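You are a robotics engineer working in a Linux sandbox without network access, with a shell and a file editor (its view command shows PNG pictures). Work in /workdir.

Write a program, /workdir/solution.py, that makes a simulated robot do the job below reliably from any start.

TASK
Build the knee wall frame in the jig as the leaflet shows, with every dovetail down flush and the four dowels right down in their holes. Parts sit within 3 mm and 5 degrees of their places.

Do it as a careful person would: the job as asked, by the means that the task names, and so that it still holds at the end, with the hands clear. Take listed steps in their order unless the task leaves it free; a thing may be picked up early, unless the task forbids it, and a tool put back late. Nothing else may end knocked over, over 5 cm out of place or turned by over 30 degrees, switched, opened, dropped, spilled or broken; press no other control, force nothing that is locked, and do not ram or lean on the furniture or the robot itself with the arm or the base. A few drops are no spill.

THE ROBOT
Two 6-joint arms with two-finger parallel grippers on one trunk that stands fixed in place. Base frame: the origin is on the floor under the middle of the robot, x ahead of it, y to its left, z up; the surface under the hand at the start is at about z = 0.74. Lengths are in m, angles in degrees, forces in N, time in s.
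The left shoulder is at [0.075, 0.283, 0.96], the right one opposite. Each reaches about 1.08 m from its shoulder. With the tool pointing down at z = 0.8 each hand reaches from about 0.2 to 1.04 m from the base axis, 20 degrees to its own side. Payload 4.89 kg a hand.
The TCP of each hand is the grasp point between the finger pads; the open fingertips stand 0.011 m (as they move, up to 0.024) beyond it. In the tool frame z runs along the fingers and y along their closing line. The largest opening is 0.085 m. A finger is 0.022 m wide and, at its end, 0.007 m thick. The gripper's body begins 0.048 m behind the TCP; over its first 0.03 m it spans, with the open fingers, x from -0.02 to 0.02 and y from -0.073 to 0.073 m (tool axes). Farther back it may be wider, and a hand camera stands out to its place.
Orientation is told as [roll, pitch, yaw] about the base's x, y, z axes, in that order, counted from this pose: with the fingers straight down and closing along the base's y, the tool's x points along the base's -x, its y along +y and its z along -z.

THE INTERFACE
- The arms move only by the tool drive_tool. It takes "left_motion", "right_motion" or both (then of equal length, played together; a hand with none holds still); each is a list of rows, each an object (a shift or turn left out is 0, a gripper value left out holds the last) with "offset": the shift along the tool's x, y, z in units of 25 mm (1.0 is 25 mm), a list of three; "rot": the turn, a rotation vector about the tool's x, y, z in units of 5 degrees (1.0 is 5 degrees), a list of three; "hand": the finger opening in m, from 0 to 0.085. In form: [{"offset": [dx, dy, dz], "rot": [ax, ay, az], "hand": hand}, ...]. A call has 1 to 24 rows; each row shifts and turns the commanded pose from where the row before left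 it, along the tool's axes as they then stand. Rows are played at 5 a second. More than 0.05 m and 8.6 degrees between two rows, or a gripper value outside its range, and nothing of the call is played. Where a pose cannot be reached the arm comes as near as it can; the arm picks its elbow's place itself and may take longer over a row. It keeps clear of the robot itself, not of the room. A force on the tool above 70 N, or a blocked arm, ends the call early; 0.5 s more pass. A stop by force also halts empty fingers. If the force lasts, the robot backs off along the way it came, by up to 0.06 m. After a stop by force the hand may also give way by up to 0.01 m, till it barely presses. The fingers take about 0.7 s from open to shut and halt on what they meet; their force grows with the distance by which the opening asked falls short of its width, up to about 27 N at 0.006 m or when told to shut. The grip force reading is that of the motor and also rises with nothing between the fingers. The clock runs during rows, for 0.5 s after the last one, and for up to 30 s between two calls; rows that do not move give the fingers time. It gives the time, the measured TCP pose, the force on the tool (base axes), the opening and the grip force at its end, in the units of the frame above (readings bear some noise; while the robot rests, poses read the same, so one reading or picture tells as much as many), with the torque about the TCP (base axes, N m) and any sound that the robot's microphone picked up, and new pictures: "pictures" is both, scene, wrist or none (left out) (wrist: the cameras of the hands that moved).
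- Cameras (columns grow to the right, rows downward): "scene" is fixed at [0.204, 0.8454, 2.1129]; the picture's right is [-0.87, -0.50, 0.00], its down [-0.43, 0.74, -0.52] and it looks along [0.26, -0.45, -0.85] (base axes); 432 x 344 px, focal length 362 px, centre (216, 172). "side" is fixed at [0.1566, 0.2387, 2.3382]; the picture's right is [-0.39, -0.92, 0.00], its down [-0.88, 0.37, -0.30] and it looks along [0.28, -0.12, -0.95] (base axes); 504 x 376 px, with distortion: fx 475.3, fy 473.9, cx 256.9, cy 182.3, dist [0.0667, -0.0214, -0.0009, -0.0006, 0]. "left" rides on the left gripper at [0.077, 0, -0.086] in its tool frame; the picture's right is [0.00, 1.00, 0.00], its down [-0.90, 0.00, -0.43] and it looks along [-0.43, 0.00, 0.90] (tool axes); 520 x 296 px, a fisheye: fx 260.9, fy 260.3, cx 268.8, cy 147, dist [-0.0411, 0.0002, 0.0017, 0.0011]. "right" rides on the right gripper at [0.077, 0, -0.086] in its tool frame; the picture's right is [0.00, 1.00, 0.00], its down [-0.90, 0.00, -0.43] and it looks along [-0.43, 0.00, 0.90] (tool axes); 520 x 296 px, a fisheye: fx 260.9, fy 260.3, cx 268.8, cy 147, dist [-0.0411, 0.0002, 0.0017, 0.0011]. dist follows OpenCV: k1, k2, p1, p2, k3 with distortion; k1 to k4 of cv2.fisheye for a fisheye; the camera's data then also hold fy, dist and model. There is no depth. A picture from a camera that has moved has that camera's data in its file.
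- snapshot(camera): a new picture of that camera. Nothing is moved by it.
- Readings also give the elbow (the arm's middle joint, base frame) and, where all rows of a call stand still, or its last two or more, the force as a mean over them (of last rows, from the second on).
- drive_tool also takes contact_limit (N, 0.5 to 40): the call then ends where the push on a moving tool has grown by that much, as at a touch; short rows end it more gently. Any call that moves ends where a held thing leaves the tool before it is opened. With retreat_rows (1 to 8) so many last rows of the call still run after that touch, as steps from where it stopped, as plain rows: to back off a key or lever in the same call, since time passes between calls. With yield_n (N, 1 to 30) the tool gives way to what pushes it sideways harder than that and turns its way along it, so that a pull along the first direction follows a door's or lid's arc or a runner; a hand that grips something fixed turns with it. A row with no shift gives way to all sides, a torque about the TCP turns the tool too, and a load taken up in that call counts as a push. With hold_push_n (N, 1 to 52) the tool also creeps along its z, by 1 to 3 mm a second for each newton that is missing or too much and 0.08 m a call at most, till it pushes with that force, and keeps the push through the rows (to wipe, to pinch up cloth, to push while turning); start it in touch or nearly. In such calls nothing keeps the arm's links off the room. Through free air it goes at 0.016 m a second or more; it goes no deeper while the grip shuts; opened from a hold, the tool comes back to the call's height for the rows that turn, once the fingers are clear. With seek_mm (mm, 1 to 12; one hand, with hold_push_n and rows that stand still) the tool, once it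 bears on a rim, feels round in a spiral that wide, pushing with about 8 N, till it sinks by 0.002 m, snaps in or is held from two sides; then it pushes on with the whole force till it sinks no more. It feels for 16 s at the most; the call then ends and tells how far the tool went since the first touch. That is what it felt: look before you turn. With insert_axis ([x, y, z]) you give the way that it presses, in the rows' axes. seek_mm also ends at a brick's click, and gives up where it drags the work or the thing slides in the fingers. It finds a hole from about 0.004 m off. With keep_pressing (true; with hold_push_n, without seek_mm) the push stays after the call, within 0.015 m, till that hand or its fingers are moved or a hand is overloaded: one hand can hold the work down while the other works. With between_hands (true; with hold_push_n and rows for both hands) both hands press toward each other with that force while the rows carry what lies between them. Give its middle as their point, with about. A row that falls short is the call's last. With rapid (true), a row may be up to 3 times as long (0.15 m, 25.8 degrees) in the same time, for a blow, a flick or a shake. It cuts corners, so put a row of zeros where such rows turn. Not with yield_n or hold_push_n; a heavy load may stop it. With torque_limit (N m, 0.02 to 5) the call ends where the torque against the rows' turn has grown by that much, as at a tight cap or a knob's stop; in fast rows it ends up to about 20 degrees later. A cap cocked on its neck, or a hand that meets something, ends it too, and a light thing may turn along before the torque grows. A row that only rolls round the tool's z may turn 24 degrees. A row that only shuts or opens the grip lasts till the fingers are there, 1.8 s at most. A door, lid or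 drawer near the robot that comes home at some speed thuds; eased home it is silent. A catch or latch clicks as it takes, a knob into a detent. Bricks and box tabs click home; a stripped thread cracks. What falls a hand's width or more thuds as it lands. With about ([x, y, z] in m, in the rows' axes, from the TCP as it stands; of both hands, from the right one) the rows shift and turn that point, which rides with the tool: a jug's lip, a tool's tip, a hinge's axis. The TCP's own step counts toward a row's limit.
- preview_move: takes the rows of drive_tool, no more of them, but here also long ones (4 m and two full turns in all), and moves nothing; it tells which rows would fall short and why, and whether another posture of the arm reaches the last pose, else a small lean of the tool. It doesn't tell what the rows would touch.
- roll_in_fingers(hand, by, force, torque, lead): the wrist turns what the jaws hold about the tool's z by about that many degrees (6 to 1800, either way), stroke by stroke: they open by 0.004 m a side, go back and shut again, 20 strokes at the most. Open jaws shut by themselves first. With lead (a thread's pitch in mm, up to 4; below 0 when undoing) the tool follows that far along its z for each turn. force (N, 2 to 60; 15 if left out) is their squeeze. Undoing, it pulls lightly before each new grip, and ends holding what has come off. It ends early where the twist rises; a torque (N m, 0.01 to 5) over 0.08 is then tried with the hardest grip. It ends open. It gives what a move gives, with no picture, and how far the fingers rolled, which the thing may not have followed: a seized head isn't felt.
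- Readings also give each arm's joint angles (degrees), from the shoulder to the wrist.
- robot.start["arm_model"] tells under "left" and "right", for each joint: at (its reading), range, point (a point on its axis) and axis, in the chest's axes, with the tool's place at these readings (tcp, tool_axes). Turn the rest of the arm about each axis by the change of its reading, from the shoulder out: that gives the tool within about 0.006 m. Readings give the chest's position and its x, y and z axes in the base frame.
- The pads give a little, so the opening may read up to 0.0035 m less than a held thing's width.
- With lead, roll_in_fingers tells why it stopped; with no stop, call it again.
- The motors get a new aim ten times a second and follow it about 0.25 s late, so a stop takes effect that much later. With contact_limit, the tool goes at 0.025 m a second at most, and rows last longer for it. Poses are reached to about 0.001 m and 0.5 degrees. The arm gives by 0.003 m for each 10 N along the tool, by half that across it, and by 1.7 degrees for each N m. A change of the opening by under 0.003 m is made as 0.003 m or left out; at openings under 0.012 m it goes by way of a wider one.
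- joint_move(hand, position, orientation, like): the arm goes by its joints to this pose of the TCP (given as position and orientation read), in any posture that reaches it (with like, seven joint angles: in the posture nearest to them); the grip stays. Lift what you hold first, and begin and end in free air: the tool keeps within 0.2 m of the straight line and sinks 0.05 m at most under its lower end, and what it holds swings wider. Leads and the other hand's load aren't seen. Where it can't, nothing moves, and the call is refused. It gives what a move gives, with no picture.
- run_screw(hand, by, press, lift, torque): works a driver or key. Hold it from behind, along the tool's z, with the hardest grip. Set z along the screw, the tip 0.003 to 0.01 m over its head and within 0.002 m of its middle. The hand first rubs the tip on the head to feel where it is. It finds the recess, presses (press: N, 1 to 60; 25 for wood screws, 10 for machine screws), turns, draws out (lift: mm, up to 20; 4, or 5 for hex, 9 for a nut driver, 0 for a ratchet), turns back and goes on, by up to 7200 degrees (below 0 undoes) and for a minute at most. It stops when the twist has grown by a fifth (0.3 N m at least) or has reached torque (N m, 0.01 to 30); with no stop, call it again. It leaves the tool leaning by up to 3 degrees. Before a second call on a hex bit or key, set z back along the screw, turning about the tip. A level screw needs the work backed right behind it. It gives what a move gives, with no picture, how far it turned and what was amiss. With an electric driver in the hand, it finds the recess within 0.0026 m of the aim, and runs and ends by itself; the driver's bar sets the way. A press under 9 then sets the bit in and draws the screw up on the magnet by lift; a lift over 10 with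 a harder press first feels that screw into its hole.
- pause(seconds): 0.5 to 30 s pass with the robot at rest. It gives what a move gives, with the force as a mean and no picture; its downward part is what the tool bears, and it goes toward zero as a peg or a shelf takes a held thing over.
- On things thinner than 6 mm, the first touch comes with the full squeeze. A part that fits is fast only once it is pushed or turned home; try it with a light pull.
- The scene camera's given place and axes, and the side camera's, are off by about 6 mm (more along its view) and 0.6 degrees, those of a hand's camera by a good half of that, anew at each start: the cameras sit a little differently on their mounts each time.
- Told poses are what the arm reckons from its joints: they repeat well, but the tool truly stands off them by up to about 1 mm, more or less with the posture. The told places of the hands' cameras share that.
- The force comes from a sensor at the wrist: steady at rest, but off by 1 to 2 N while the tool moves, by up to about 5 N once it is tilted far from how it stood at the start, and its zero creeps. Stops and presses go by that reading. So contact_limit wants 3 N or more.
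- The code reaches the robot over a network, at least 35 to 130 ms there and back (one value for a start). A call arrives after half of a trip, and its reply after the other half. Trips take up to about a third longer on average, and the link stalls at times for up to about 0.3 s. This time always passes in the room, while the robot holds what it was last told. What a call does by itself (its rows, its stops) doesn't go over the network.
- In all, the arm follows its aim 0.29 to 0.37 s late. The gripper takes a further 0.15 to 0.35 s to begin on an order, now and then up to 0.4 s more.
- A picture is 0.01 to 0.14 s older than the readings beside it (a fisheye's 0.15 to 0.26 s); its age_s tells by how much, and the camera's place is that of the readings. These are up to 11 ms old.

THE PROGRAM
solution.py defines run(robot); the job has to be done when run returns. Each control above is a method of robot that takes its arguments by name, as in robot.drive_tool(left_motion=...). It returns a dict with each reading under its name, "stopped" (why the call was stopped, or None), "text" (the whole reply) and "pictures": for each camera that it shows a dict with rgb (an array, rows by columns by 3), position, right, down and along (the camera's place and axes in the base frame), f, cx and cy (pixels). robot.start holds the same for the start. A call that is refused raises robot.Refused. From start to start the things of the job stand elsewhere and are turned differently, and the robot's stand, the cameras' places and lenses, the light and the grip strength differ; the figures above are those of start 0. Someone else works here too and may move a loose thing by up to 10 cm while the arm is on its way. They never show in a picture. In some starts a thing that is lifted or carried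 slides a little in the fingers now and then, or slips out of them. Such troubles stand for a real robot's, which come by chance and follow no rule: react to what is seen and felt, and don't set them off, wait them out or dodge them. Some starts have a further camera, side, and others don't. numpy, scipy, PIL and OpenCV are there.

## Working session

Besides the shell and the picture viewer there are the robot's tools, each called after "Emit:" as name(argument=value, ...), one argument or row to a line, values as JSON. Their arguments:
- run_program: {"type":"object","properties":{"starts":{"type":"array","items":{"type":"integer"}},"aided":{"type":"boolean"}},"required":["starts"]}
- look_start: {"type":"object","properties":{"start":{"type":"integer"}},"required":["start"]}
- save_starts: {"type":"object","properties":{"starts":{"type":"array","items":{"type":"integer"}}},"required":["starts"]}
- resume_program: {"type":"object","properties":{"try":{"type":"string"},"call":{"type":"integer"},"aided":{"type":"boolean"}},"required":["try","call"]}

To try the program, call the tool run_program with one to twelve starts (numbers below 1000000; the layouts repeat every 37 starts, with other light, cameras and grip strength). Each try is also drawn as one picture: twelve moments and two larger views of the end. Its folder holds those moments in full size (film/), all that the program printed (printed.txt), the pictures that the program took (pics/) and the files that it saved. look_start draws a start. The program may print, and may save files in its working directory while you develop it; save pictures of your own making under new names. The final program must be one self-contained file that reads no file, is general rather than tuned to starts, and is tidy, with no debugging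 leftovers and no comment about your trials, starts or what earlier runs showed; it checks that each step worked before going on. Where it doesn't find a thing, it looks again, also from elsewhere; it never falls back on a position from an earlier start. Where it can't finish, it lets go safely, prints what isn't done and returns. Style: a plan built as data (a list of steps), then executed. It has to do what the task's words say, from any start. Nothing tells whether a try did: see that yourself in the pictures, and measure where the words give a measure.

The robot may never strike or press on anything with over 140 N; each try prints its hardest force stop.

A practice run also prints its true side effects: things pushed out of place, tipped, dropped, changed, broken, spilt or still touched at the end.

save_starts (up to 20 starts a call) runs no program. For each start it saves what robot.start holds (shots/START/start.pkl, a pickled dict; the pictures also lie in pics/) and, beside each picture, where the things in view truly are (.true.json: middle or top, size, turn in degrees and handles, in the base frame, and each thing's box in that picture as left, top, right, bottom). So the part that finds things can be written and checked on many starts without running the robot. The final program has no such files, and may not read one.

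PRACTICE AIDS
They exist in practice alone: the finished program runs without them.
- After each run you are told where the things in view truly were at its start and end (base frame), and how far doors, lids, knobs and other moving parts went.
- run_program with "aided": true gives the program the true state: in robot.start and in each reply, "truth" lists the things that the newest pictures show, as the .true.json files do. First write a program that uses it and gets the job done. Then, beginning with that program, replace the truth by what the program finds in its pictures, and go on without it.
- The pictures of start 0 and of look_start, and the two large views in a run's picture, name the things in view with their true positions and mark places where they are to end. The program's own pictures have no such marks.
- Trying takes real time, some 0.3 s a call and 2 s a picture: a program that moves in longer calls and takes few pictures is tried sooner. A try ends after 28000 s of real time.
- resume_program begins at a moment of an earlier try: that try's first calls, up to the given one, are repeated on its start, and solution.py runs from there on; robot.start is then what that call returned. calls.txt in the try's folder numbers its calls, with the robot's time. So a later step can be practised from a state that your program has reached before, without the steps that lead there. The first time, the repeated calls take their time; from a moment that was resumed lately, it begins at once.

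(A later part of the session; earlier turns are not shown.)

View /workdir/tmp/m.png

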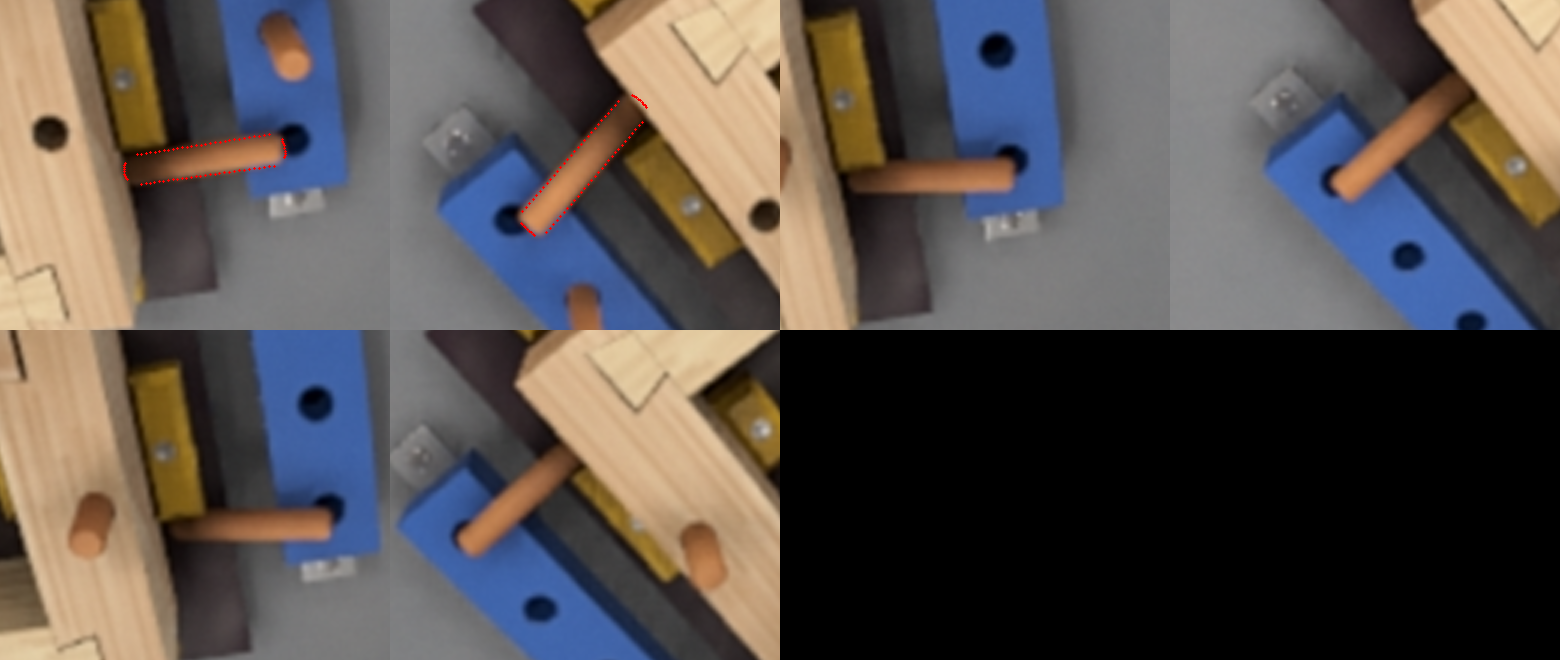

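```bash
cd /workdir; ls; wc -l src/*; cat mk.sh hk.sh; cat src/harness.py; cat src/devtail.py
```

```text
__pycache__
hk.sh
main.py
mk.sh
old
pics
runs
shots
solution.py
src
start0
tmp
   519 src/a_geo.py
   540 src/b_vis.py
   144 src/c_arm.py
   740 src/d_job.py
    66 src/devtail.py
    51 src/harness.py
    28 src/stat.py
  2088 total
#!/bin/bash
cd /workdir; cat src/a_geo.py src/b_vis.py src/c_arm.py src/d_job.py > main.py
if [ "$1" = final ]; then cp main.py solution.py; else cat main.py src/devtail.py > solution.py; fi
python3 -m py_compile solution.py && wc -l main.py
#!/bin/bash
cd /workdir; ./mk.sh; cat src/harness.py >> solution.py; echo "SEED = $1; CHANCE = $2" >> solution.py

# ---- dev harness: forced drops
_H = dict(rows=None, n=0)
_rng = None
_drive0 = Arm._drive
def _drive(s, rows, **o):
    if _H['rows'] is not None and not o and 'offset' in rows[0]:
        if _H['rows'] < len(rows):
            k = _H['rows']; _H['rows'] = None; rows = [dict(r) for r in rows[:k + 4]]
            spin = _rng.normal(size=3) * (0.4, 0.3, 0.0)
            for r in rows[max(k - 1, 0):k + 2]:
                v = np.add(r['rot'], spin); r['rot'] = (v * min(1, 1.7 / (np.linalg.norm(v) + 1e-9))).tolist()
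            rows[max(k - 1, 0)]['hand'] = min(s.reading('finger_gap') + 0.02, 0.085)
            _drive0(s, rows); _drive0(s, [{'hand': 0}, {}, {}]); _log('   FORCED DROP'); return 'forced'
        _H['rows'] -= len(rows)
    return _drive0(s, rows, **o)
Arm._drive = _drive
_bring0 = Builder.bring
_dropped = Counter()
def _bring(s):
    global _rng
    if _rng is None: _rng = np.random.default_rng(int(abs(s.bench.jig.pose[:2, 3].sum()) * 1e7) + SEED)
    st = s.todo[0]; r = s.carrying
    if _dropped[st] < REPEAT and s.is_bound_for(r, st) and not r.setbacks:
        _dropped[st] += 1
        if _rng.random() < CHANCE.get(st.shape, CHANCE.get(None, 0)):
            way = [r.held] + (s.bench.way_round(r, r.held[:3, 3]) if st.shape is DOWEL else []) + [r.seat]
            d = np.linalg.norm(np.diff([m[:2, 3] for m in way], axis=0), axis=1).sum()
            _H['rows'] = int(_rng.integers(7, 11) if _rng.random() < 0.35 else _rng.integers(11, 13 + d / 0.03))
    try: return _bring0(s)
    finally: _H['rows'] = None
Builder.bring = _bring
def _attempt(s, step, old=Builder.attempt):
    ok = old(s, step)
    if not ok: _log('!! GAVE UP'); _bi.print('GAVE UP', step)
    return ok
Builder.attempt = _attempt
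ATTEMPTS, SEARCHES, REPEAT = 5, 1, 1
def print(*a):
    _log('!!', *a)
    if 'forced' not in str(a[0]) and 'Not done' not in str(a[0]) and _H.get('last') != a[0]: _bi.print(*[str(x)[:110] for x in a])
    _H['last'] = a[0]
_sort0 = Builder.sort_out
def _sort(s, part):
    try: return _sort0(s, part)
    except Setback as e:
        if 'no way' in str(e):
            _H['n'] += 1
            if _H['n'] > 1: s.searches = 9
        raise
Builder.sort_out = _sort


# ======== development logging
import pickle as _pk, time as _tm, traceback as _tb, builtins as _bi
_LOG, _REC = [], []
def _log(*a): _LOG.append(' '.join(str(x) for x in a))
def _f(v, k=1000, n=1): return '[' + ' '.join(f'{x*k:.{n}f}' for x in np.ravel(v)) + ']'
def _p(m): return _f(m[:3, 3]) + _f(Rotation.from_matrix(m[:3, :3]).as_euler('xyz', degrees=True), 1)
class _Proxy:
    def __init__(s, r): s.r, s.start, s.Refused, s.n = r, r.start, r.Refused, 0
    def __getattr__(s, name):
        def call(**kw):
            s.n += 1
            try: R = getattr(s.r, name)(**kw)
            except s.Refused as e:
                _REC.append(str(e)); _log(f'#{s.n} REFUSED', e); raise
            c = dict(R); c['pictures'] = {k: {a: b for a, b in v.items() if a != 'rgb'} for k, v in (R.get('pictures') or {}).items()}; _REC.append(c)
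            h = 'left' if 'left_motion' in kw else 'right'
            o = {k: v for k, v in kw.items() if 'motion' not in k}
            if 'pictures' in o: _log(f'#{s.n} pic {h}', [(t['name'][:5], t['centre'], t['yaw'], t['tilt']) for t in R.get('truth', []) if np.linalg.norm(np.subtract(t['centre'], R[h + '_position'])[:2]) < 0.06] or '')
            else: _log(f'#{s.n} {h[0]} t{R["t"]:.0f} n{len(kw.get(h + "_motion", []))}', _f(R[h + '_position']), _f(R[h + '_orientation'], 1), 'F' + _f(R[h + '_contact_force'], 1), 'T' + _f(R[h + '_wrist_torque'], 1, 2), f'g{R[h + "_finger_gap"]*1000:.1f}', o or '', R['stopped'] or '')
            return R
        return call
_fit = fit
_quiet = [0]
def fit(views, things, *a, **k):
    P = [t.pose for t in things]; _fit(views, things, *a, **k)
    if k.get('calibrate'): _log('   calib', _p(things[0].pose), _f(things[0].support, 1, 2), [_f(twist_between(np.eye(4), c.mount) * [1e3, 1e3, 1e3, 1, 1, 1], 1, 2) for c in dict.fromkeys(v.camera for v in views)])
    elif not _quiet[0]:
        for t, p in zip(things, P):
            _log('   fit', 'held' if k.get('held') else '', getattr(t.shape, 'name', type(t.shape).__name__), 'moved', _f(twist_between(p, t.pose) * [1e3, 1e3, 1e3, 1, 1, 1], 1, 2), 'sup', _f(t.support, 1, 2), _p(t.pose), ('tool ' + _p(inverse(views[0].tool) @ t.pose)) if k.get('held') else '')
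def _wrap(cls, name, before=None, after=None):
    old = getattr(cls, name)
    def new(s, *a, **k):
        if before: before(s, *a)
        r = old(s, *a, **k)
        if after: after(s, r, *a)
        return r
    setattr(cls, name, new)
def _q(n): _quiet[0] += n
def _n(t): return t.shape.name[:5] + ('' if not isinstance(t.shape, Toppled) else '/side' if t.shape.width > 0.05 else '/down') + ('/lying' if t.shape is LYING_DOWEL else '')
def _stock(s): _log('   stock', '; '.join(_n(t) + _p(t.pose) + _f(t.support, 1, 2) for t in s.bench.loose))
_wrap(Builder, 'survey', lambda s, *a: _q(1), lambda s, r, *a: (_q(-1), _stock(s)))
_seen = []
def _insp(s, r, site):
    _q(-1); _log('   found', '; '.join(_n(t) + _p(t.pose) + _f(t.support, 1, 2) for t in s.bench.loose if t not in _seen), 'unknown', _f(r), 'missing', [k.name for k in s.missing().elements()])
    T = {(t['name'][:10], tuple(t['centre']), t['yaw'], t['tilt']) for R in _REC[-14:] if isinstance(R, dict) for t in R.get('truth', []) if np.linalg.norm(np.subtract(t['centre'], site)[:2]) < 0.3 and (t['tilt'] > 1 or not 0.77 < t['centre'][2] < 0.81)}
    if T: _log('   truth', T)
def _insp0(s, site): _q(1); _seen[:] = s.bench.loose; _log('   SITE', _f(site))
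_wrap(Builder, 'inspect', _insp0, _insp)
_wrap(Builder, 'set_part', lambda s, st: _log('==', st))
_wrap(Builder, 'roll_over', lambda s, st: _log('   ROLL'))
_wrap(Builder, 'move_aside', lambda s, st: _log('   ASIDE'))
_wrap(Builder, 'slide', lambda s, st: _log('   SLIDE'))
_wrap(Builder, 'reach_for', lambda s, r: _log('   route', _n(r.part), r.arm.name, 'cost', round(r.cost), 'open', round(r.hold.opening, 3), 'grip', _p(r.hold.grip), 'grasp', _p(r.grasp @ FINGERS_DOWN), 'seat', _p(r.seat) if r.seat is not None else ''))
def print(*a): _log('!!', *a); _bi.print(*[str(x)[:150] for x in a])
_run = run
def run(robot):
    t0 = _tm.process_time()
    try: _run(_Proxy(robot))
    except BaseException: _log(_tb.format_exc()); _bi.print(_tb.format_exc()[-600:])
    finally:
        _log('cpu', round(_tm.process_time() - t0))
        open('log.txt', 'w').write('\n'.join(_LOG) + '\n')
        st = dict(robot.start); st['pictures'] = {}
        _pk.dump((st, _REC), open('rec.pkl', 'wb'))
```

```bash
cd /workdir; cat src/a_geo.py
```

```text
"""Builds the dovetailed knee wall frame in its jig and sets its four dowels.

Everything is found and measured with the two hand cameras, by fitting the known shapes of the
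things to the edges in the pictures. Poses are 4 x 4 matrices, lengths are in m and angles in
degrees. A thing's origin is the middle of its top, with x along it and z up.
"""
from collections import Counter
from copy import copy
from dataclasses import dataclass, replace
from functools import cache, cached_property
from itertools import islice, product

import cv2
import numpy as np
from scipy import ndimage
from scipy.spatial.transform import Rotation

TABLE = 0.74
WIDTH, HEIGHT, TAIL = 0.038, 0.063, 0.0145
BOARD = TABLE + 0.012
FRAME_TOP = BOARD + HEIGHT
DOWEL_RADIUS, DOWEL_LENGTH, DOWEL_CHAMFER = 0.006, 0.065, 0.002
HOLE_RADIUS, HOLE_DEPTH = 0.0064, 0.040
RACKED_DOWEL_TOP = TABLE + 0.070
WIDE_OPEN = 0.085
TRAVEL_HEIGHT = TABLE + 0.19
HAND_LENGTH, FULL_STRETCH, LOWEST_WRIST, NEAREST_WRIST = 0.249, 0.93, TABLE + 0.12, 0.28
LOOK_BACK = 0.14
ROLL_ANGLE, MOST_TIP = 64, 30
ATTEMPTS, SEARCHES = 10, 2


# ---------------------------------------------------------------- poses

def pose(x=0.0, y=0.0, z=0.0, roll=0.0, pitch=0.0, yaw=0.0):
    return compose(Rotation.from_euler("xyz", [roll, pitch, yaw], degrees=True).as_matrix(), (x, y, z))


def compose(rotation, position):
    matrix = np.eye(4)
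    matrix[:3, :3], matrix[:3, 3] = rotation, position
    return matrix


def twisted(twist):
    """The pose for a shift (three values) and a rotation vector in degrees (three more)."""
    return compose(cv2.Rodrigues(np.radians(twist[3:]))[0], twist[:3])


def twist_between(start, end):
    step = inverse(start) @ end
    return np.r_[step[:3, 3], Rotation.from_matrix(step[:3, :3]).as_rotvec(degrees=True)]


def inverse(matrix):
    return compose(matrix[:3, :3].T, -matrix[:3, :3].T @ matrix[:3, 3])


def apply(matrix, points):
    return np.asarray(points) @ matrix[:3, :3].T + matrix[:3, 3]


def raised(matrix, rise):
    return pose(z=rise) @ matrix


def unit(vectors):
    return vectors / (np.linalg.norm(vectors, axis=-1, keepdims=True) + 1e-12)


def ramp(values, low, high):
    return np.clip((values - low) / (high - low), 0, 1)


def wrap(angle):
    return (angle + 180) % 360 - 180


def heading(matrix):
    return np.degrees(np.arctan2(matrix[1, 0], matrix[0, 0]))


FINGERS_DOWN = pose(pitch=180)


# ---------------------------------------------------------------- room for the hand

def box(low, high, frame=np.eye(4)):
    """A box as the pose of its middle and its half sizes."""
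    return frame @ pose(*np.add(low, high) / 2), np.subtract(high, low) / 2


def box_points(low, high, spacing):
    counts = np.ceil(np.subtract(high, low) / spacing).astype(int) + 1
    return np.array(list(product(*map(np.linspace, low, high, counts))))


def fingertip_reach(opening):
    """How far the fingertips stand beyond the TCP."""
    return 0.024 - 0.0572 * (0.995 - np.sqrt(1 - (opening / 0.1144 - 0.1) ** 2))


FINGER_SECTIONS = [(0, 0.007, 0.011), (0.006, 0.0125, 0.012), (0.009, 0.014, 0.012), (0.018, 0.014, 0.012),
                   (0.028, 0.014, 0.012), (0.037, 0.014, 0.012), (0.041, 0.0195, 0.013), (0.047, 0.031, 0.014),
                   (0.055, 0.037, 0.017), (0.063, 0.043, 0.018), (0.072, 0.05, 0.018), (0.088, 0.064, 0.018)]
PALM_POINTS = np.vstack([box_points((-0.018, -0.04, -0.078), (0.018, 0.04, -0.048), 0.02),
                         box_points((-0.04, -0.04, -0.25), (0.04, 0.04, -0.08), 0.04),
                         box_points((0.045, -0.03, -0.12), (0.1, 0.03, -0.07), 0.03)])


@cache
def hand_points(*openings):
    """Points all over the hand and its camera, in the tool's frame, with the fingers at these openings."""
    fingers = [(k * half_width, side * min(opening / 2 + share * thickness, 0.073), fingertip_reach(opening) - back)
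               for opening, (back, thickness, half_width), k, side, share
               in product(openings, FINGER_SECTIONS, (-1, 0, 1), (1, -1), (0, 0.5, 1))]
    return np.vstack([fingers, PALM_POINTS])


def hidden_by(boxes, eye, points):
    """Which of the points cannot be seen from the eye."""
    ends = np.vstack([eye, points + 0.004 * unit(eye - points)])
    hidden = np.zeros(len(points), bool)
    for middle, half in boxes:
        local = apply(inverse(middle), ends)
        low, high = ((side * half - local[0]) / (local[1:] - local[0] + 1e-12) for side in (1, -1))
        enters, leaves = np.minimum(low, high).max(axis=1), np.maximum(low, high).min(axis=1)
        hidden |= np.maximum(enters, 0) < np.minimum(leaves, 1)
    return hidden


class Obstacles:
    """The boxes that some things fill, widened by a berth."""

    def __init__(self, things, berth=0.0):
        self.boxes = [(thing.pose @ middle, half + (berth, berth, 0))
                      for thing in things for middle, half in thing.shape.boxes]
        self.frames, self.halves = map(np.array, zip(*((inverse(middle), half) for middle, half in self.boxes)))

    def distances(self, points):
        """How far each point is from the nearest box; below zero inside one."""
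        local = self.frames[:, :3, :3] @ points.T + self.frames[:, :3, 3:]
        return (np.abs(local) - self.halves[..., None]).max(axis=1).min(axis=0)

    def room(self, tool, points):
        """The least gap between points that ride with the tool and the boxes or the table."""
        points = apply(tool, points)
        return min(self.distances(points).min(), points[:, 2].min() - TABLE)


# ---------------------------------------------------------------- shapes

@dataclass
class Edges:
    """Points on a thing's edges as one camera sees them, in the thing's own frame."""
    points: np.ndarray
    along: np.ndarray
    outward: np.ndarray
    weight: np.ndarray
    crosswise: np.ndarray


@dataclass(eq=False)
class Hold:
    """A way to take a thing: the tool's pose in the thing's frame, and the carried shape's in the tool's.

    The fingers come with the opening and shut to the span; the margin is the room that they need.
    """
    cost: float
    tool: np.ndarray
    opening: float
    span: float
    margin: float
    carried: object = None
    grip: np.ndarray = None

    def __post_init__(self):
        if self.grip is None:
            self.grip = inverse(self.tool)


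def trace(corners, spacing=0.003):
    """Points and directions along a closed outline that runs anticlockwise round the material."""
    points, along = [], []
    for start, end in zip(corners, np.roll(corners, -1, axis=0)):
        length = np.linalg.norm(end - start)
        count = max(1, int((length - 0.003) / spacing))
        margin = min(0.0015 / length, 0.4)
        share = margin + (np.arange(count) + 0.5) / count * (1 - 2 * margin)
        points.append(start + share[:, None] * (end - start))
        along.append(np.tile((end - start) / length, (count, 1)))
    points, along = (np.pad(np.vstack(rows), ((0, 0), (0, 1))) for rows in (points, along))
    return points, along, np.cross(along, [0, 0, 1])


class Bar:
    """A timber as it lies, known by the outline of its upper face."""
    colour, contrast, push, sink = (1, 0, 0), 0.10, 11, 0.004

    def __init__(self, name, body, length, width, height, outline):
        self.name, self.body, self.length, self.width, self.height = name, body, length, width, height
        self.boxes = [box((-length / 2, -width / 2, -height), (length / 2, width / 2, 0))]
        self.points, self.along, self.outward = trace(np.array(outline))
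        self.crosswise = np.abs(self.points[:, 1]) < width / 2 - 1e-4
        self.end_holds = self.holds_at((body / 2 - 0.012, 0.012 - body / 2), (0, 20, -20), (0,))
        beside = [pose(end * (length / 2 + 0.017), 0, fingertip_reach(0) + 0.016 - height, yaw=flip) @ FINGERS_DOWN
                  for end, flip in product((1, -1), (0, 180))]
        self.pushes = [Hold(400, tool, 0, 0, 0.002) for tool in beside]
        self.face = body, width

    def edges(self, eye):
        """Where a side shows beyond the outline the edge is weaker and counts less."""
        sight = eye - self.points
        side_angle = self.height * np.sum(sight * self.outward, axis=1) / np.sum(sight ** 2, axis=1)
        weight = np.select([side_angle < 0.003, side_angle < 0.014], [1.0, 0.05], 0.4)
        return Edges(self.points, self.along, self.outward, weight, self.crosswise)

    def poses_under(self, face):
        """The poses that it may have if its upper face is seen roughly at this pose."""
        return [face @ pose(shift) for shift in np.arange(-1, 1, 0.02) * self.body / 5]

    def holds_at(self, shifts, tilts=range(-20, 51, 10), rolls=(0, 10, -10, 18, -18)):
        """Leaning the hand gains reach. Narrow or shallow holds are for where other things are close."""
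        styles = [(0, 0.012, 0.011, 0.003), (25, 0.012, 0.005, 0.001), (40, 0, 0.005, 0.0005), (120, 0, 0.005, -0.004)]
        holds = []
        for (cost, depth, play, margin), shift, tilt, roll in product(styles, shifts, tilts, rolls):
            if abs(shift) < self.body / 2 - 0.01 and not (roll and (cost or shift != shifts[0])):
                tool = pose(shift, 0, -depth * np.cos(np.radians(tilt)) ** 2, pitch=tilt) @ FINGERS_DOWN
                cost += abs(tilt) + 6 * abs(roll) + 1000 * min(abs(shift), 0.05)
                holds += [Hold(cost, turned @ pose(roll=roll), self.width + play, self.width, margin, grip=inverse(turned))
                          for turned in (tool, pose(yaw=180) @ tool)]
        return holds


class Timber(Bar):
    """An upright member of the frame; sockets are given as (place along it, side)."""

    def __init__(self, name, body, sockets=(), tails=True):
        self.kind, self.sockets, self.tails = self, sockets, tails
        outline = np.vstack([self._half(body / 2, 1), -self._half(body / 2, -1)])
        super().__init__(name, body, body + 2 * TAIL * tails, WIDTH, HEIGHT, outline)
        self.symmetries = (0,) if sockets else (0, 180)
        self.holds = self.holds_at((0, 0.012, -0.012, 0.025, -0.025, 0.045, -0.045))
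        self.solid, self.on_side = Solid(self, outline), Toppled(self, HEIGHT, WIDTH)
        self.guises = [self, self.on_side, Toppled(self, WIDTH, HEIGHT)] + [self.solid] * (body < 0.1)

    def _half(self, end, side):
        face, floor = WIDTH / 2, WIDTH / 2 - 0.0153
        corners = [(end, face)]
        for x in sorted((x * side for x, s in self.sockets if s == side), reverse=True):
            corners += [(x + 0.0087, face), (x + 0.0127, floor), (x - 0.0127, floor), (x - 0.0087, face)]
        corners.append((-end, face))
        if self.tails:
            corners += [(-end, 0.008), (-end - TAIL, 0.012), (-end - TAIL, -0.012), (-end, -0.008)]
        return np.array(corners)


class Solid(Bar):
    """A timber known by all its edges: as it is seen in the hand, or when it stands on its end."""

    def __init__(self, timber, outline):
        super().__init__(timber.name, timber.body, timber.length, WIDTH, HEIGHT, outline)
        self.kind, self.holds, self.face = timber, timber.holds, (HEIGHT, WIDTH)
        end, tip, side, (x, y, z) = timber.body / 2, timber.length / 2, WIDTH / 2, np.eye(3)
        knee, foot = (end, side, -0.045), (end - 0.0025 * timber.tails, side, -HEIGHT)
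        corner, flank = (tip, 0.0103, -0.037), unit(y - 0.27 * x)
        quarter = [((end, side, 0), knee, x, y), (knee, foot, x, y), (foot, foot * (x + z), x, -z), (foot, foot * (y + z), y, -z)]
        if timber.tails:
            quarter += [((tip, 0.012, 0), corner, x, flank), (corner, corner * (x + z), x, -z),
                        (corner, (end, 0.0065, -0.04), flank, -z)]
        rows = [(point, along, z, outward) for point, along, outward in zip(self.points, self.along, self.outward)]
        for edge, mirror in product(quarter, product((1, -1), (1, -1), (1,))):
            start, stop, *normals = np.array(edge) * mirror
            count = int(np.linalg.norm(stop - start) / 0.004)
            rows += [(start + (k + 0.5) / count * (stop - start), unit(stop - start), *normals) for k in range(count)]
        self.points, self.along, *self.normals = np.array(rows).transpose(1, 0, 2)
        self.cores = [box(np.add(foot, (0, -0.001, 0.001)) * (-1, -1, 1), (foot[0], side - 0.001, -0.001)),
                      box((0.001 - tip, -0.008, -0.036), (tip - 0.001, 0.008, -0.001))]

    def edges(self, eye):
        """An edge counts most where just one of its two faces shows."""
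        first, second = (np.sum(unit(eye - self.points) * normal, axis=1) for normal in self.normals)
        lesser, (_, y, z) = np.minimum(first, second), self.points.T
        weight = np.select([lesser < 0.01, lesser < 0.06], [1.0, 0.05], 0.4) * np.where(z < 0, 0.5, 1)
        outward = np.where((first < second)[:, None], *self.normals)
        shown = (np.maximum(first, second) > 0.1) & ~hidden_by(self.cores, eye, self.points)
        return Edges(self.points, self.along, outward, weight * shown, np.abs(y) < WIDTH / 2 - 1e-4)

    def poses_under(self, face):
        return [face @ pose(shift, pitch=-90) @ pose(-end, 0, HEIGHT / 2)
                for shift, end in product(np.arange(-0.02, 0.02, 0.001), (self.body / 2, self.length / 2))]


class Toppled(Bar):
    """A timber that lies upside down, or on its side with its top toward +y."""
    symmetries = (0,)

    def __init__(self, timber, width, height):
        self.kind, end, face = timber, timber.body / 2, width / 2
        foot = end - 0.0025 * timber.tails
        if width > height and timber.tails:
            half = [(foot, -face), (end, 0.018 - face), (end, face - 0.04), (end + TAIL, face - 0.037), (end + TAIL, face)]
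        else:
            half = [(foot, -face), (foot, face)]
        super().__init__(timber.name, timber.body, timber.length, width, height, half + [(-x, y) for x, y in half[::-1]])
        self.points[np.abs(self.points[:, 0]) > end + 1e-4, 2] = -0.008
        shifts = (0.024, -0.024, 0.045, -0.045) if timber.sockets else (0, 0.012, -0.012, 0.025, -0.025)
        self.holds = self.holds_at(shifts)
        tips = [pose(shifts[0] * side, 0, fingertip_reach(width) - 0.011, yaw=flip) @ FINGERS_DOWN
                for side, flip in product((1, -1), (0, 180))]
        self.fingertip_holds = [Hold(0, tool, width + 0.008, width, 0.001) for tool in tips]


class Jig:
    """The board with its twelve chamfered stops and the rack; the origin is the middle of the frame's top."""
    colour, contrast = (1, 0, -1), 0.15
    stops = [(a * x, b * y, wide, long) for a in (1, -1) for b in (1, -1) for x, y, wide, long in
             [(0.2106, 0.160, 0.02, 0.06), (0.1514, 0.161, 0.02, 0.036), (0.181, 0.2507, 0.032, 0.02)]]
    profile = np.array([(0.0, -0.063), (0.0, -0.049), (0.0035, -0.041)])

    def __init__(self):
        square = np.array([(1, 1), (-1, 1), (-1, -1), (1, -1)]) / 2
        self.outlines = [square * (wide, long) + (x, y) for x, y, wide, long in self.stops]
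        self.points, self.along, self.outward = map(np.vstack, zip(*map(trace, self.outlines)))
        self.boxes = [box((*outline[2], -0.075), (*outline[0], -0.041)) for outline in self.outlines]
        self.boxes += [box((-0.229, -0.27, -0.1), (0.229, 0.27, -0.063)), box((0.25, -0.225, -0.1), (0.29, -0.035, -0.043))]

    def edges(self, eye):
        rings = np.array([self.points - inset * self.outward + (0, 0, z) for inset, z in self.profile])
        sight = rings - eye
        outermost = np.argmax(np.sum(sight * self.outward, axis=2) / -sight[..., 2], axis=0)
        points = rings[outermost, np.arange(len(outermost))]
        return Edges(points, self.along, self.outward, np.where(outermost, 1.0, 0.1), self.along[:, 0] != 0)


class Dowel:
    """A standing dowel, known by its silhouette down to the depth to which it is exposed."""
    name, colour, contrast, push, sink = "dowel", (1, -1.15, 0), 0.05, 9, 0.004
    length = width = 2 * DOWEL_RADIUS
    body, height = length, DOWEL_LENGTH
    symmetries = range(0, 360, 20)
    boxes = [box((-DOWEL_RADIUS, -DOWEL_RADIUS, -DOWEL_LENGTH), (DOWEL_RADIUS, DOWEL_RADIUS, 0))]

    def __init__(self, exposed, kind=None):
        self.exposed, self.kind = exposed, kind or self
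        self.holds = [self._hold(tilt, turn) for tilt, turn in product(range(-20, 51, 10), self.symmetries)]

    def _hold(self, tilt, turn):
        """So shallow that the fingertips clear the frame when the dowel is right down."""
        depth = 0.0225 - 0.010 * np.cos(np.radians(tilt)) - 0.011 * abs(np.sin(np.radians(tilt)))
        tool = pose(z=-depth, pitch=tilt) @ FINGERS_DOWN @ pose(z=-0.014)
        return Hold(abs(tilt), pose(yaw=turn) @ tool, 0.028, self.width, 0.001, self.kind, inverse(tool))

    def edges(self, eye):
        toward, off_axis = np.arctan2(eye[1], eye[0]), np.hypot(eye[0], eye[1])
        graze, heights = np.arccos(DOWEL_RADIUS / max(off_axis, DOWEL_RADIUS)), -np.arange(0.004, self.exposed - 0.003, 0.002)
        rows = [(toward + side * graze, DOWEL_RADIUS, z, 0) for side, z in product((1, -1), heights)]
        for end, z in [(1, 0)] + [(-1, -DOWEL_LENGTH)] * (self.exposed >= DOWEL_LENGTH):
            beyond = end * (eye[2] - z)
            inset = DOWEL_CHAMFER * (abs(beyond) < off_axis)
            rows += [(toward + np.pi * (beyond > 0) + arc, DOWEL_RADIUS - inset, z - end * (DOWEL_CHAMFER - inset), end)
                     for arc in np.linspace(-1, 1, 9)]
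        angle, radius, z, end = np.array(rows).T
        x, y, at_end = np.cos(angle), np.sin(angle), end != 0
        along = np.where(at_end[:, None], np.c_[-y, x, 0 * x], [0, 0, 1])
        return Edges(np.c_[radius * x, radius * y, z], along, unit(np.c_[x, y, end]), np.where(at_end, 1, 0.3), at_end)


class LyingDowel:
    """A dowel on its side.

    Taken near an end with the hand at a slant, it can be stood up in the air. Any other hold only
    serves to lay it somewhere else, and where there is room for none it is pushed along by its end.
    """
    name, colour, contrast, push, sink = Dowel.name, Dowel.colour, Dowel.contrast, 5, -0.002
    length, width, height = DOWEL_LENGTH, 2 * DOWEL_RADIUS, 2 * DOWEL_RADIUS
    boxes = [box((-length / 2, -DOWEL_RADIUS, -height), (length / 2, DOWEL_RADIUS, 0))]
    standing = pose(length / 2, 0, -DOWEL_RADIUS, pitch=90)
    plays = [(0, 0.016), (30, 0.007)]
    rolls_and_skews = [(0, 0), (20, 0), (-20, 0)] + [(0, side * skew) for skew in (25, 45, 60) for side in (1, -1)]

    def __init__(self, kind):
        self.kind, self.end_holds = kind, []
        self.slanted_holds, self.holds, self.pushes = map(list, (self._slanted_holds(), self._holds(), self._pushes()))

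    def _slanted_holds(self):
        for turn, flip, (cost, play), slant in product((0, 180), (0, 180), self.plays, (55, 45, 35)):
            corner = apply(pose(pitch=slant), (0.011, 0, 0))
            tool = pose(*(0.0095, 0, -0.005) + np.abs(corner)) @ self._tool(pose(pitch=slant), 0, 0, self.width, flip)
            yield Hold(cost + abs(slant - 50), pose(yaw=turn) @ tool, self.width + play, self.width, 0.0005,
                       self.kind, inverse(tool) @ self.standing)

    def _holds(self):
        """By its sides or by its ends. Pads that come askew square the dowel up as they shut."""
        bites = [(0, 0.011), (0, 0.005), (0.004, 0.0035), (0.008, 0.0035)]
        for turn, flip, (cost, play), lean, (aside, bite) in product((0, 180), (0, 180), self.plays, range(0, 61, 15), bites):
            cost += lean / 2 + 2000 * (aside + 0.011 - bite)
            for side in (1, -1):
                tool = self._tool(pose(pitch=lean, yaw=turn + 90), side * aside, bite, self.length, flip)
                yield Hold(cost + 20, tool, self.length + play, self.length, 0.0005)
            square = self._tool(pose(pitch=lean), aside, bite, self.width, flip)
            for x, (roll, skew) in product((0, 0.012, -0.012, 0.024, -0.024), self.rolls_and_skews):
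                if not skew or abs(x) < 0.02:
                    tool = pose(x, 0, -DOWEL_RADIUS, roll, 0, skew) @ raised(square, DOWEL_RADIUS)
                    passage = (self.width + 0.022 * abs(np.sin(np.radians(skew)))) / np.cos(np.radians(skew))
                    yield Hold(cost + abs(roll) + abs(skew) + 800 * abs(x), pose(yaw=turn) @ tool, passage + play, self.width,
                               0.0005, grip=inverse(pose(yaw=turn) @ pose(x) @ square if skew else pose(yaw=turn) @ tool))

    def _pushes(self):
        """With the shut fingers or, in a narrow gap, with one of the open ones."""
        for turn, y, bite, yaw in product((0, 180), (0, 0.0025, -0.0025, 0.005, -0.005), (0.005, 0.001), range(0, 360, 90)):
            for opening, finger in [(0, 0), (WIDE_OPEN, 0.047), (WIDE_OPEN, -0.047)]:
                tool = self._tool(pose(yaw=turn) @ pose(self.length / 2 + 0.016, y), 0, bite, opening, yaw) @ pose(y=finger)
                yield Hold(2000 * (abs(y) - bite) + 200 * opening, tool, opening, 0, 0.0005)

    @staticmethod
    def _tool(frame, aside, bite, span, yaw):
        """The tool for a frame on the axis, with the pads' middles aside of it and their tips beyond it by the bite."""
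        return pose(z=-DOWEL_RADIUS) @ frame @ FINGERS_DOWN @ pose(aside, 0, bite - fingertip_reach(span), yaw=yaw)

    def edges(self, eye):
        edges, turn = self.kind.edges(apply(inverse(self.standing), eye)), self.standing[:3, :3].T
        return Edges(apply(self.standing, edges.points), edges.along @ turn, edges.outward @ turn,
                     edges.weight, edges.crosswise)


class Hole:
    """The mouth of a dowel hole."""
    colour, contrast = (-1, 0, 0), 0.15

    def edges(self, eye):
        angle = np.linspace(0, 2 * np.pi, 24, endpoint=False)
        radial = np.c_[np.cos(angle), np.sin(angle), 0 * angle]
        return Edges(radial * HOLE_RADIUS, np.cross([0, 0, 1], radial), radial, np.ones(24), np.arange(24) % 2 > 0)


class Leaflet:
    """The front of the leaflet, an A3 tent card; the origin is the middle of its lower edge."""
    colour, contrast = (0, 0, 1), 0.08
    half_width, slope = 0.21, np.array([0.097, 0, 0.28])
    boxes = [box((-0.005, -0.215, -0.1), (0.2, 0.215, 0.3), pose(pitch=19.1))]

    def edges(self, eye):
        runs = [((0, -self.half_width, 0.005), (0, 2 * self.half_width, 0), (-1, 0, 0))]
        runs += [((0, side * self.half_width, 0), 0.7 * self.slope, (0, side, 0)) for side in (1, -1)]
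        share = np.linspace(0.05, 0.95, 20)
        points = np.vstack([start + np.outer(share, run) for start, run, _ in runs])
        along, outward = (np.repeat([run[k] for run in runs], len(share), axis=0) for k in (1, 2))
        return Edges(points, unit(along), outward, np.ones(len(points)), outward[:, 1] != 0)


PLATE = Timber("wall plate", 0.480, [(x, 1) for x in (-0.221, -0.101, 0, 0.101, 0.221)], tails=False)
END_STUD = Timber("end stud", 0.323, [(0, 1)])
JAMB_STUD = Timber("jamb stud", 0.323, [(0, 1), (-0.088, -1), (0.088, -1)])
HATCH_RAIL = Timber("hatch rail", 0.163, [(0, 1)])
NOGGING = Timber("nogging", 0.081)
JACK_STUD = Timber("jack stud", 0.054)
DOWEL = Dowel(DOWEL_LENGTH)
RACKED_DOWEL, SET_DOWEL = Dowel(0.038, DOWEL), Dowel(DOWEL_LENGTH - HOLE_DEPTH, DOWEL)
LYING_DOWEL, JIG, HOLE, LEAFLET = LyingDowel(DOWEL), Jig(), Hole(), Leaflet()

ON_THE_TABLE = (0.02, 0.02, 1e-5, 0.01, 0.01, 10)
ANY_WAY = (0.004, 0.004, 0.002, 2, 1, 3)
NEARLY_KNOWN = (0.001, 0.001, 0.001, 0.5, 0.5, 0.5)


@dataclass(eq=False)
class Thing:
    """A shape at a pose. Slack is how far a fit may move it, as a twist in its own frame."""
    shape: object
    pose: np.ndarray
    slack: tuple = ON_THE_TABLE
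    support: tuple = (0.0, 0.0)


def bulk(shape, inset=0.0):
    """Points all through a part, in its own frame."""
    middle, half = shape.boxes[0]
    return apply(middle, box_points(inset - half, half - inset, 0.03))


def level_under(thing, tolerance=0.004):
    """The height of the table or of the board if the thing lies flat on it, else None."""
    corners = footprint(thing)[:, 2] - thing.shape.height
    gap, level = min((np.abs(corners - level).max(), level) for level in (TABLE, BOARD))
    return level if gap < tolerance else None


def footprint(thing, margin=0.0):
    square = np.array([(1, 1, 0), (-1, 1, 0), (-1, -1, 0), (1, -1, 0)])
    return apply(thing.pose, square * (thing.shape.length / 2 + margin, thing.shape.width / 2 + margin, 0))


# ---------------------------------------------------------------- the plan

@dataclass(eq=False)
class Step:
    """One part to set, with its place relative to the middle of the frame's top."""
    shape: object
    x: float
    y: float
    yaw: float = 0.0

    def __str__(self):
        return f"{self.shape.name} at ({self.x:+.3f}, {self.y:+.3f}) in the jig"


def build_plan():
    """The leaflet's order. A timber's sockets (the jamb's single one) face its own +y."""
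    return [
        Step(PLATE, 0.181, 0, 90), Step(PLATE, -0.181, 0, -90),
        Step(END_STUD, 0, -0.221, 0), Step(END_STUD, 0, 0.221, 180),
        Step(JAMB_STUD, 0, -0.101, 180), Step(JAMB_STUD, 0, 0.101, 0),
        Step(NOGGING, 0, -0.161, 90), Step(NOGGING, 0, 0.161, 90),
        Step(HATCH_RAIL, 0.088, 0, -90), Step(HATCH_RAIL, -0.088, 0, 90),
        Step(JACK_STUD, 0.1345, 0, 0), Step(JACK_STUD, -0.1345, 0, 0),
        Step(DOWEL, -0.189, -0.161), Step(DOWEL, 0.189, -0.161),
        Step(DOWEL, 0.189, 0.161), Step(DOWEL, -0.189, 0.161),
    ]
```

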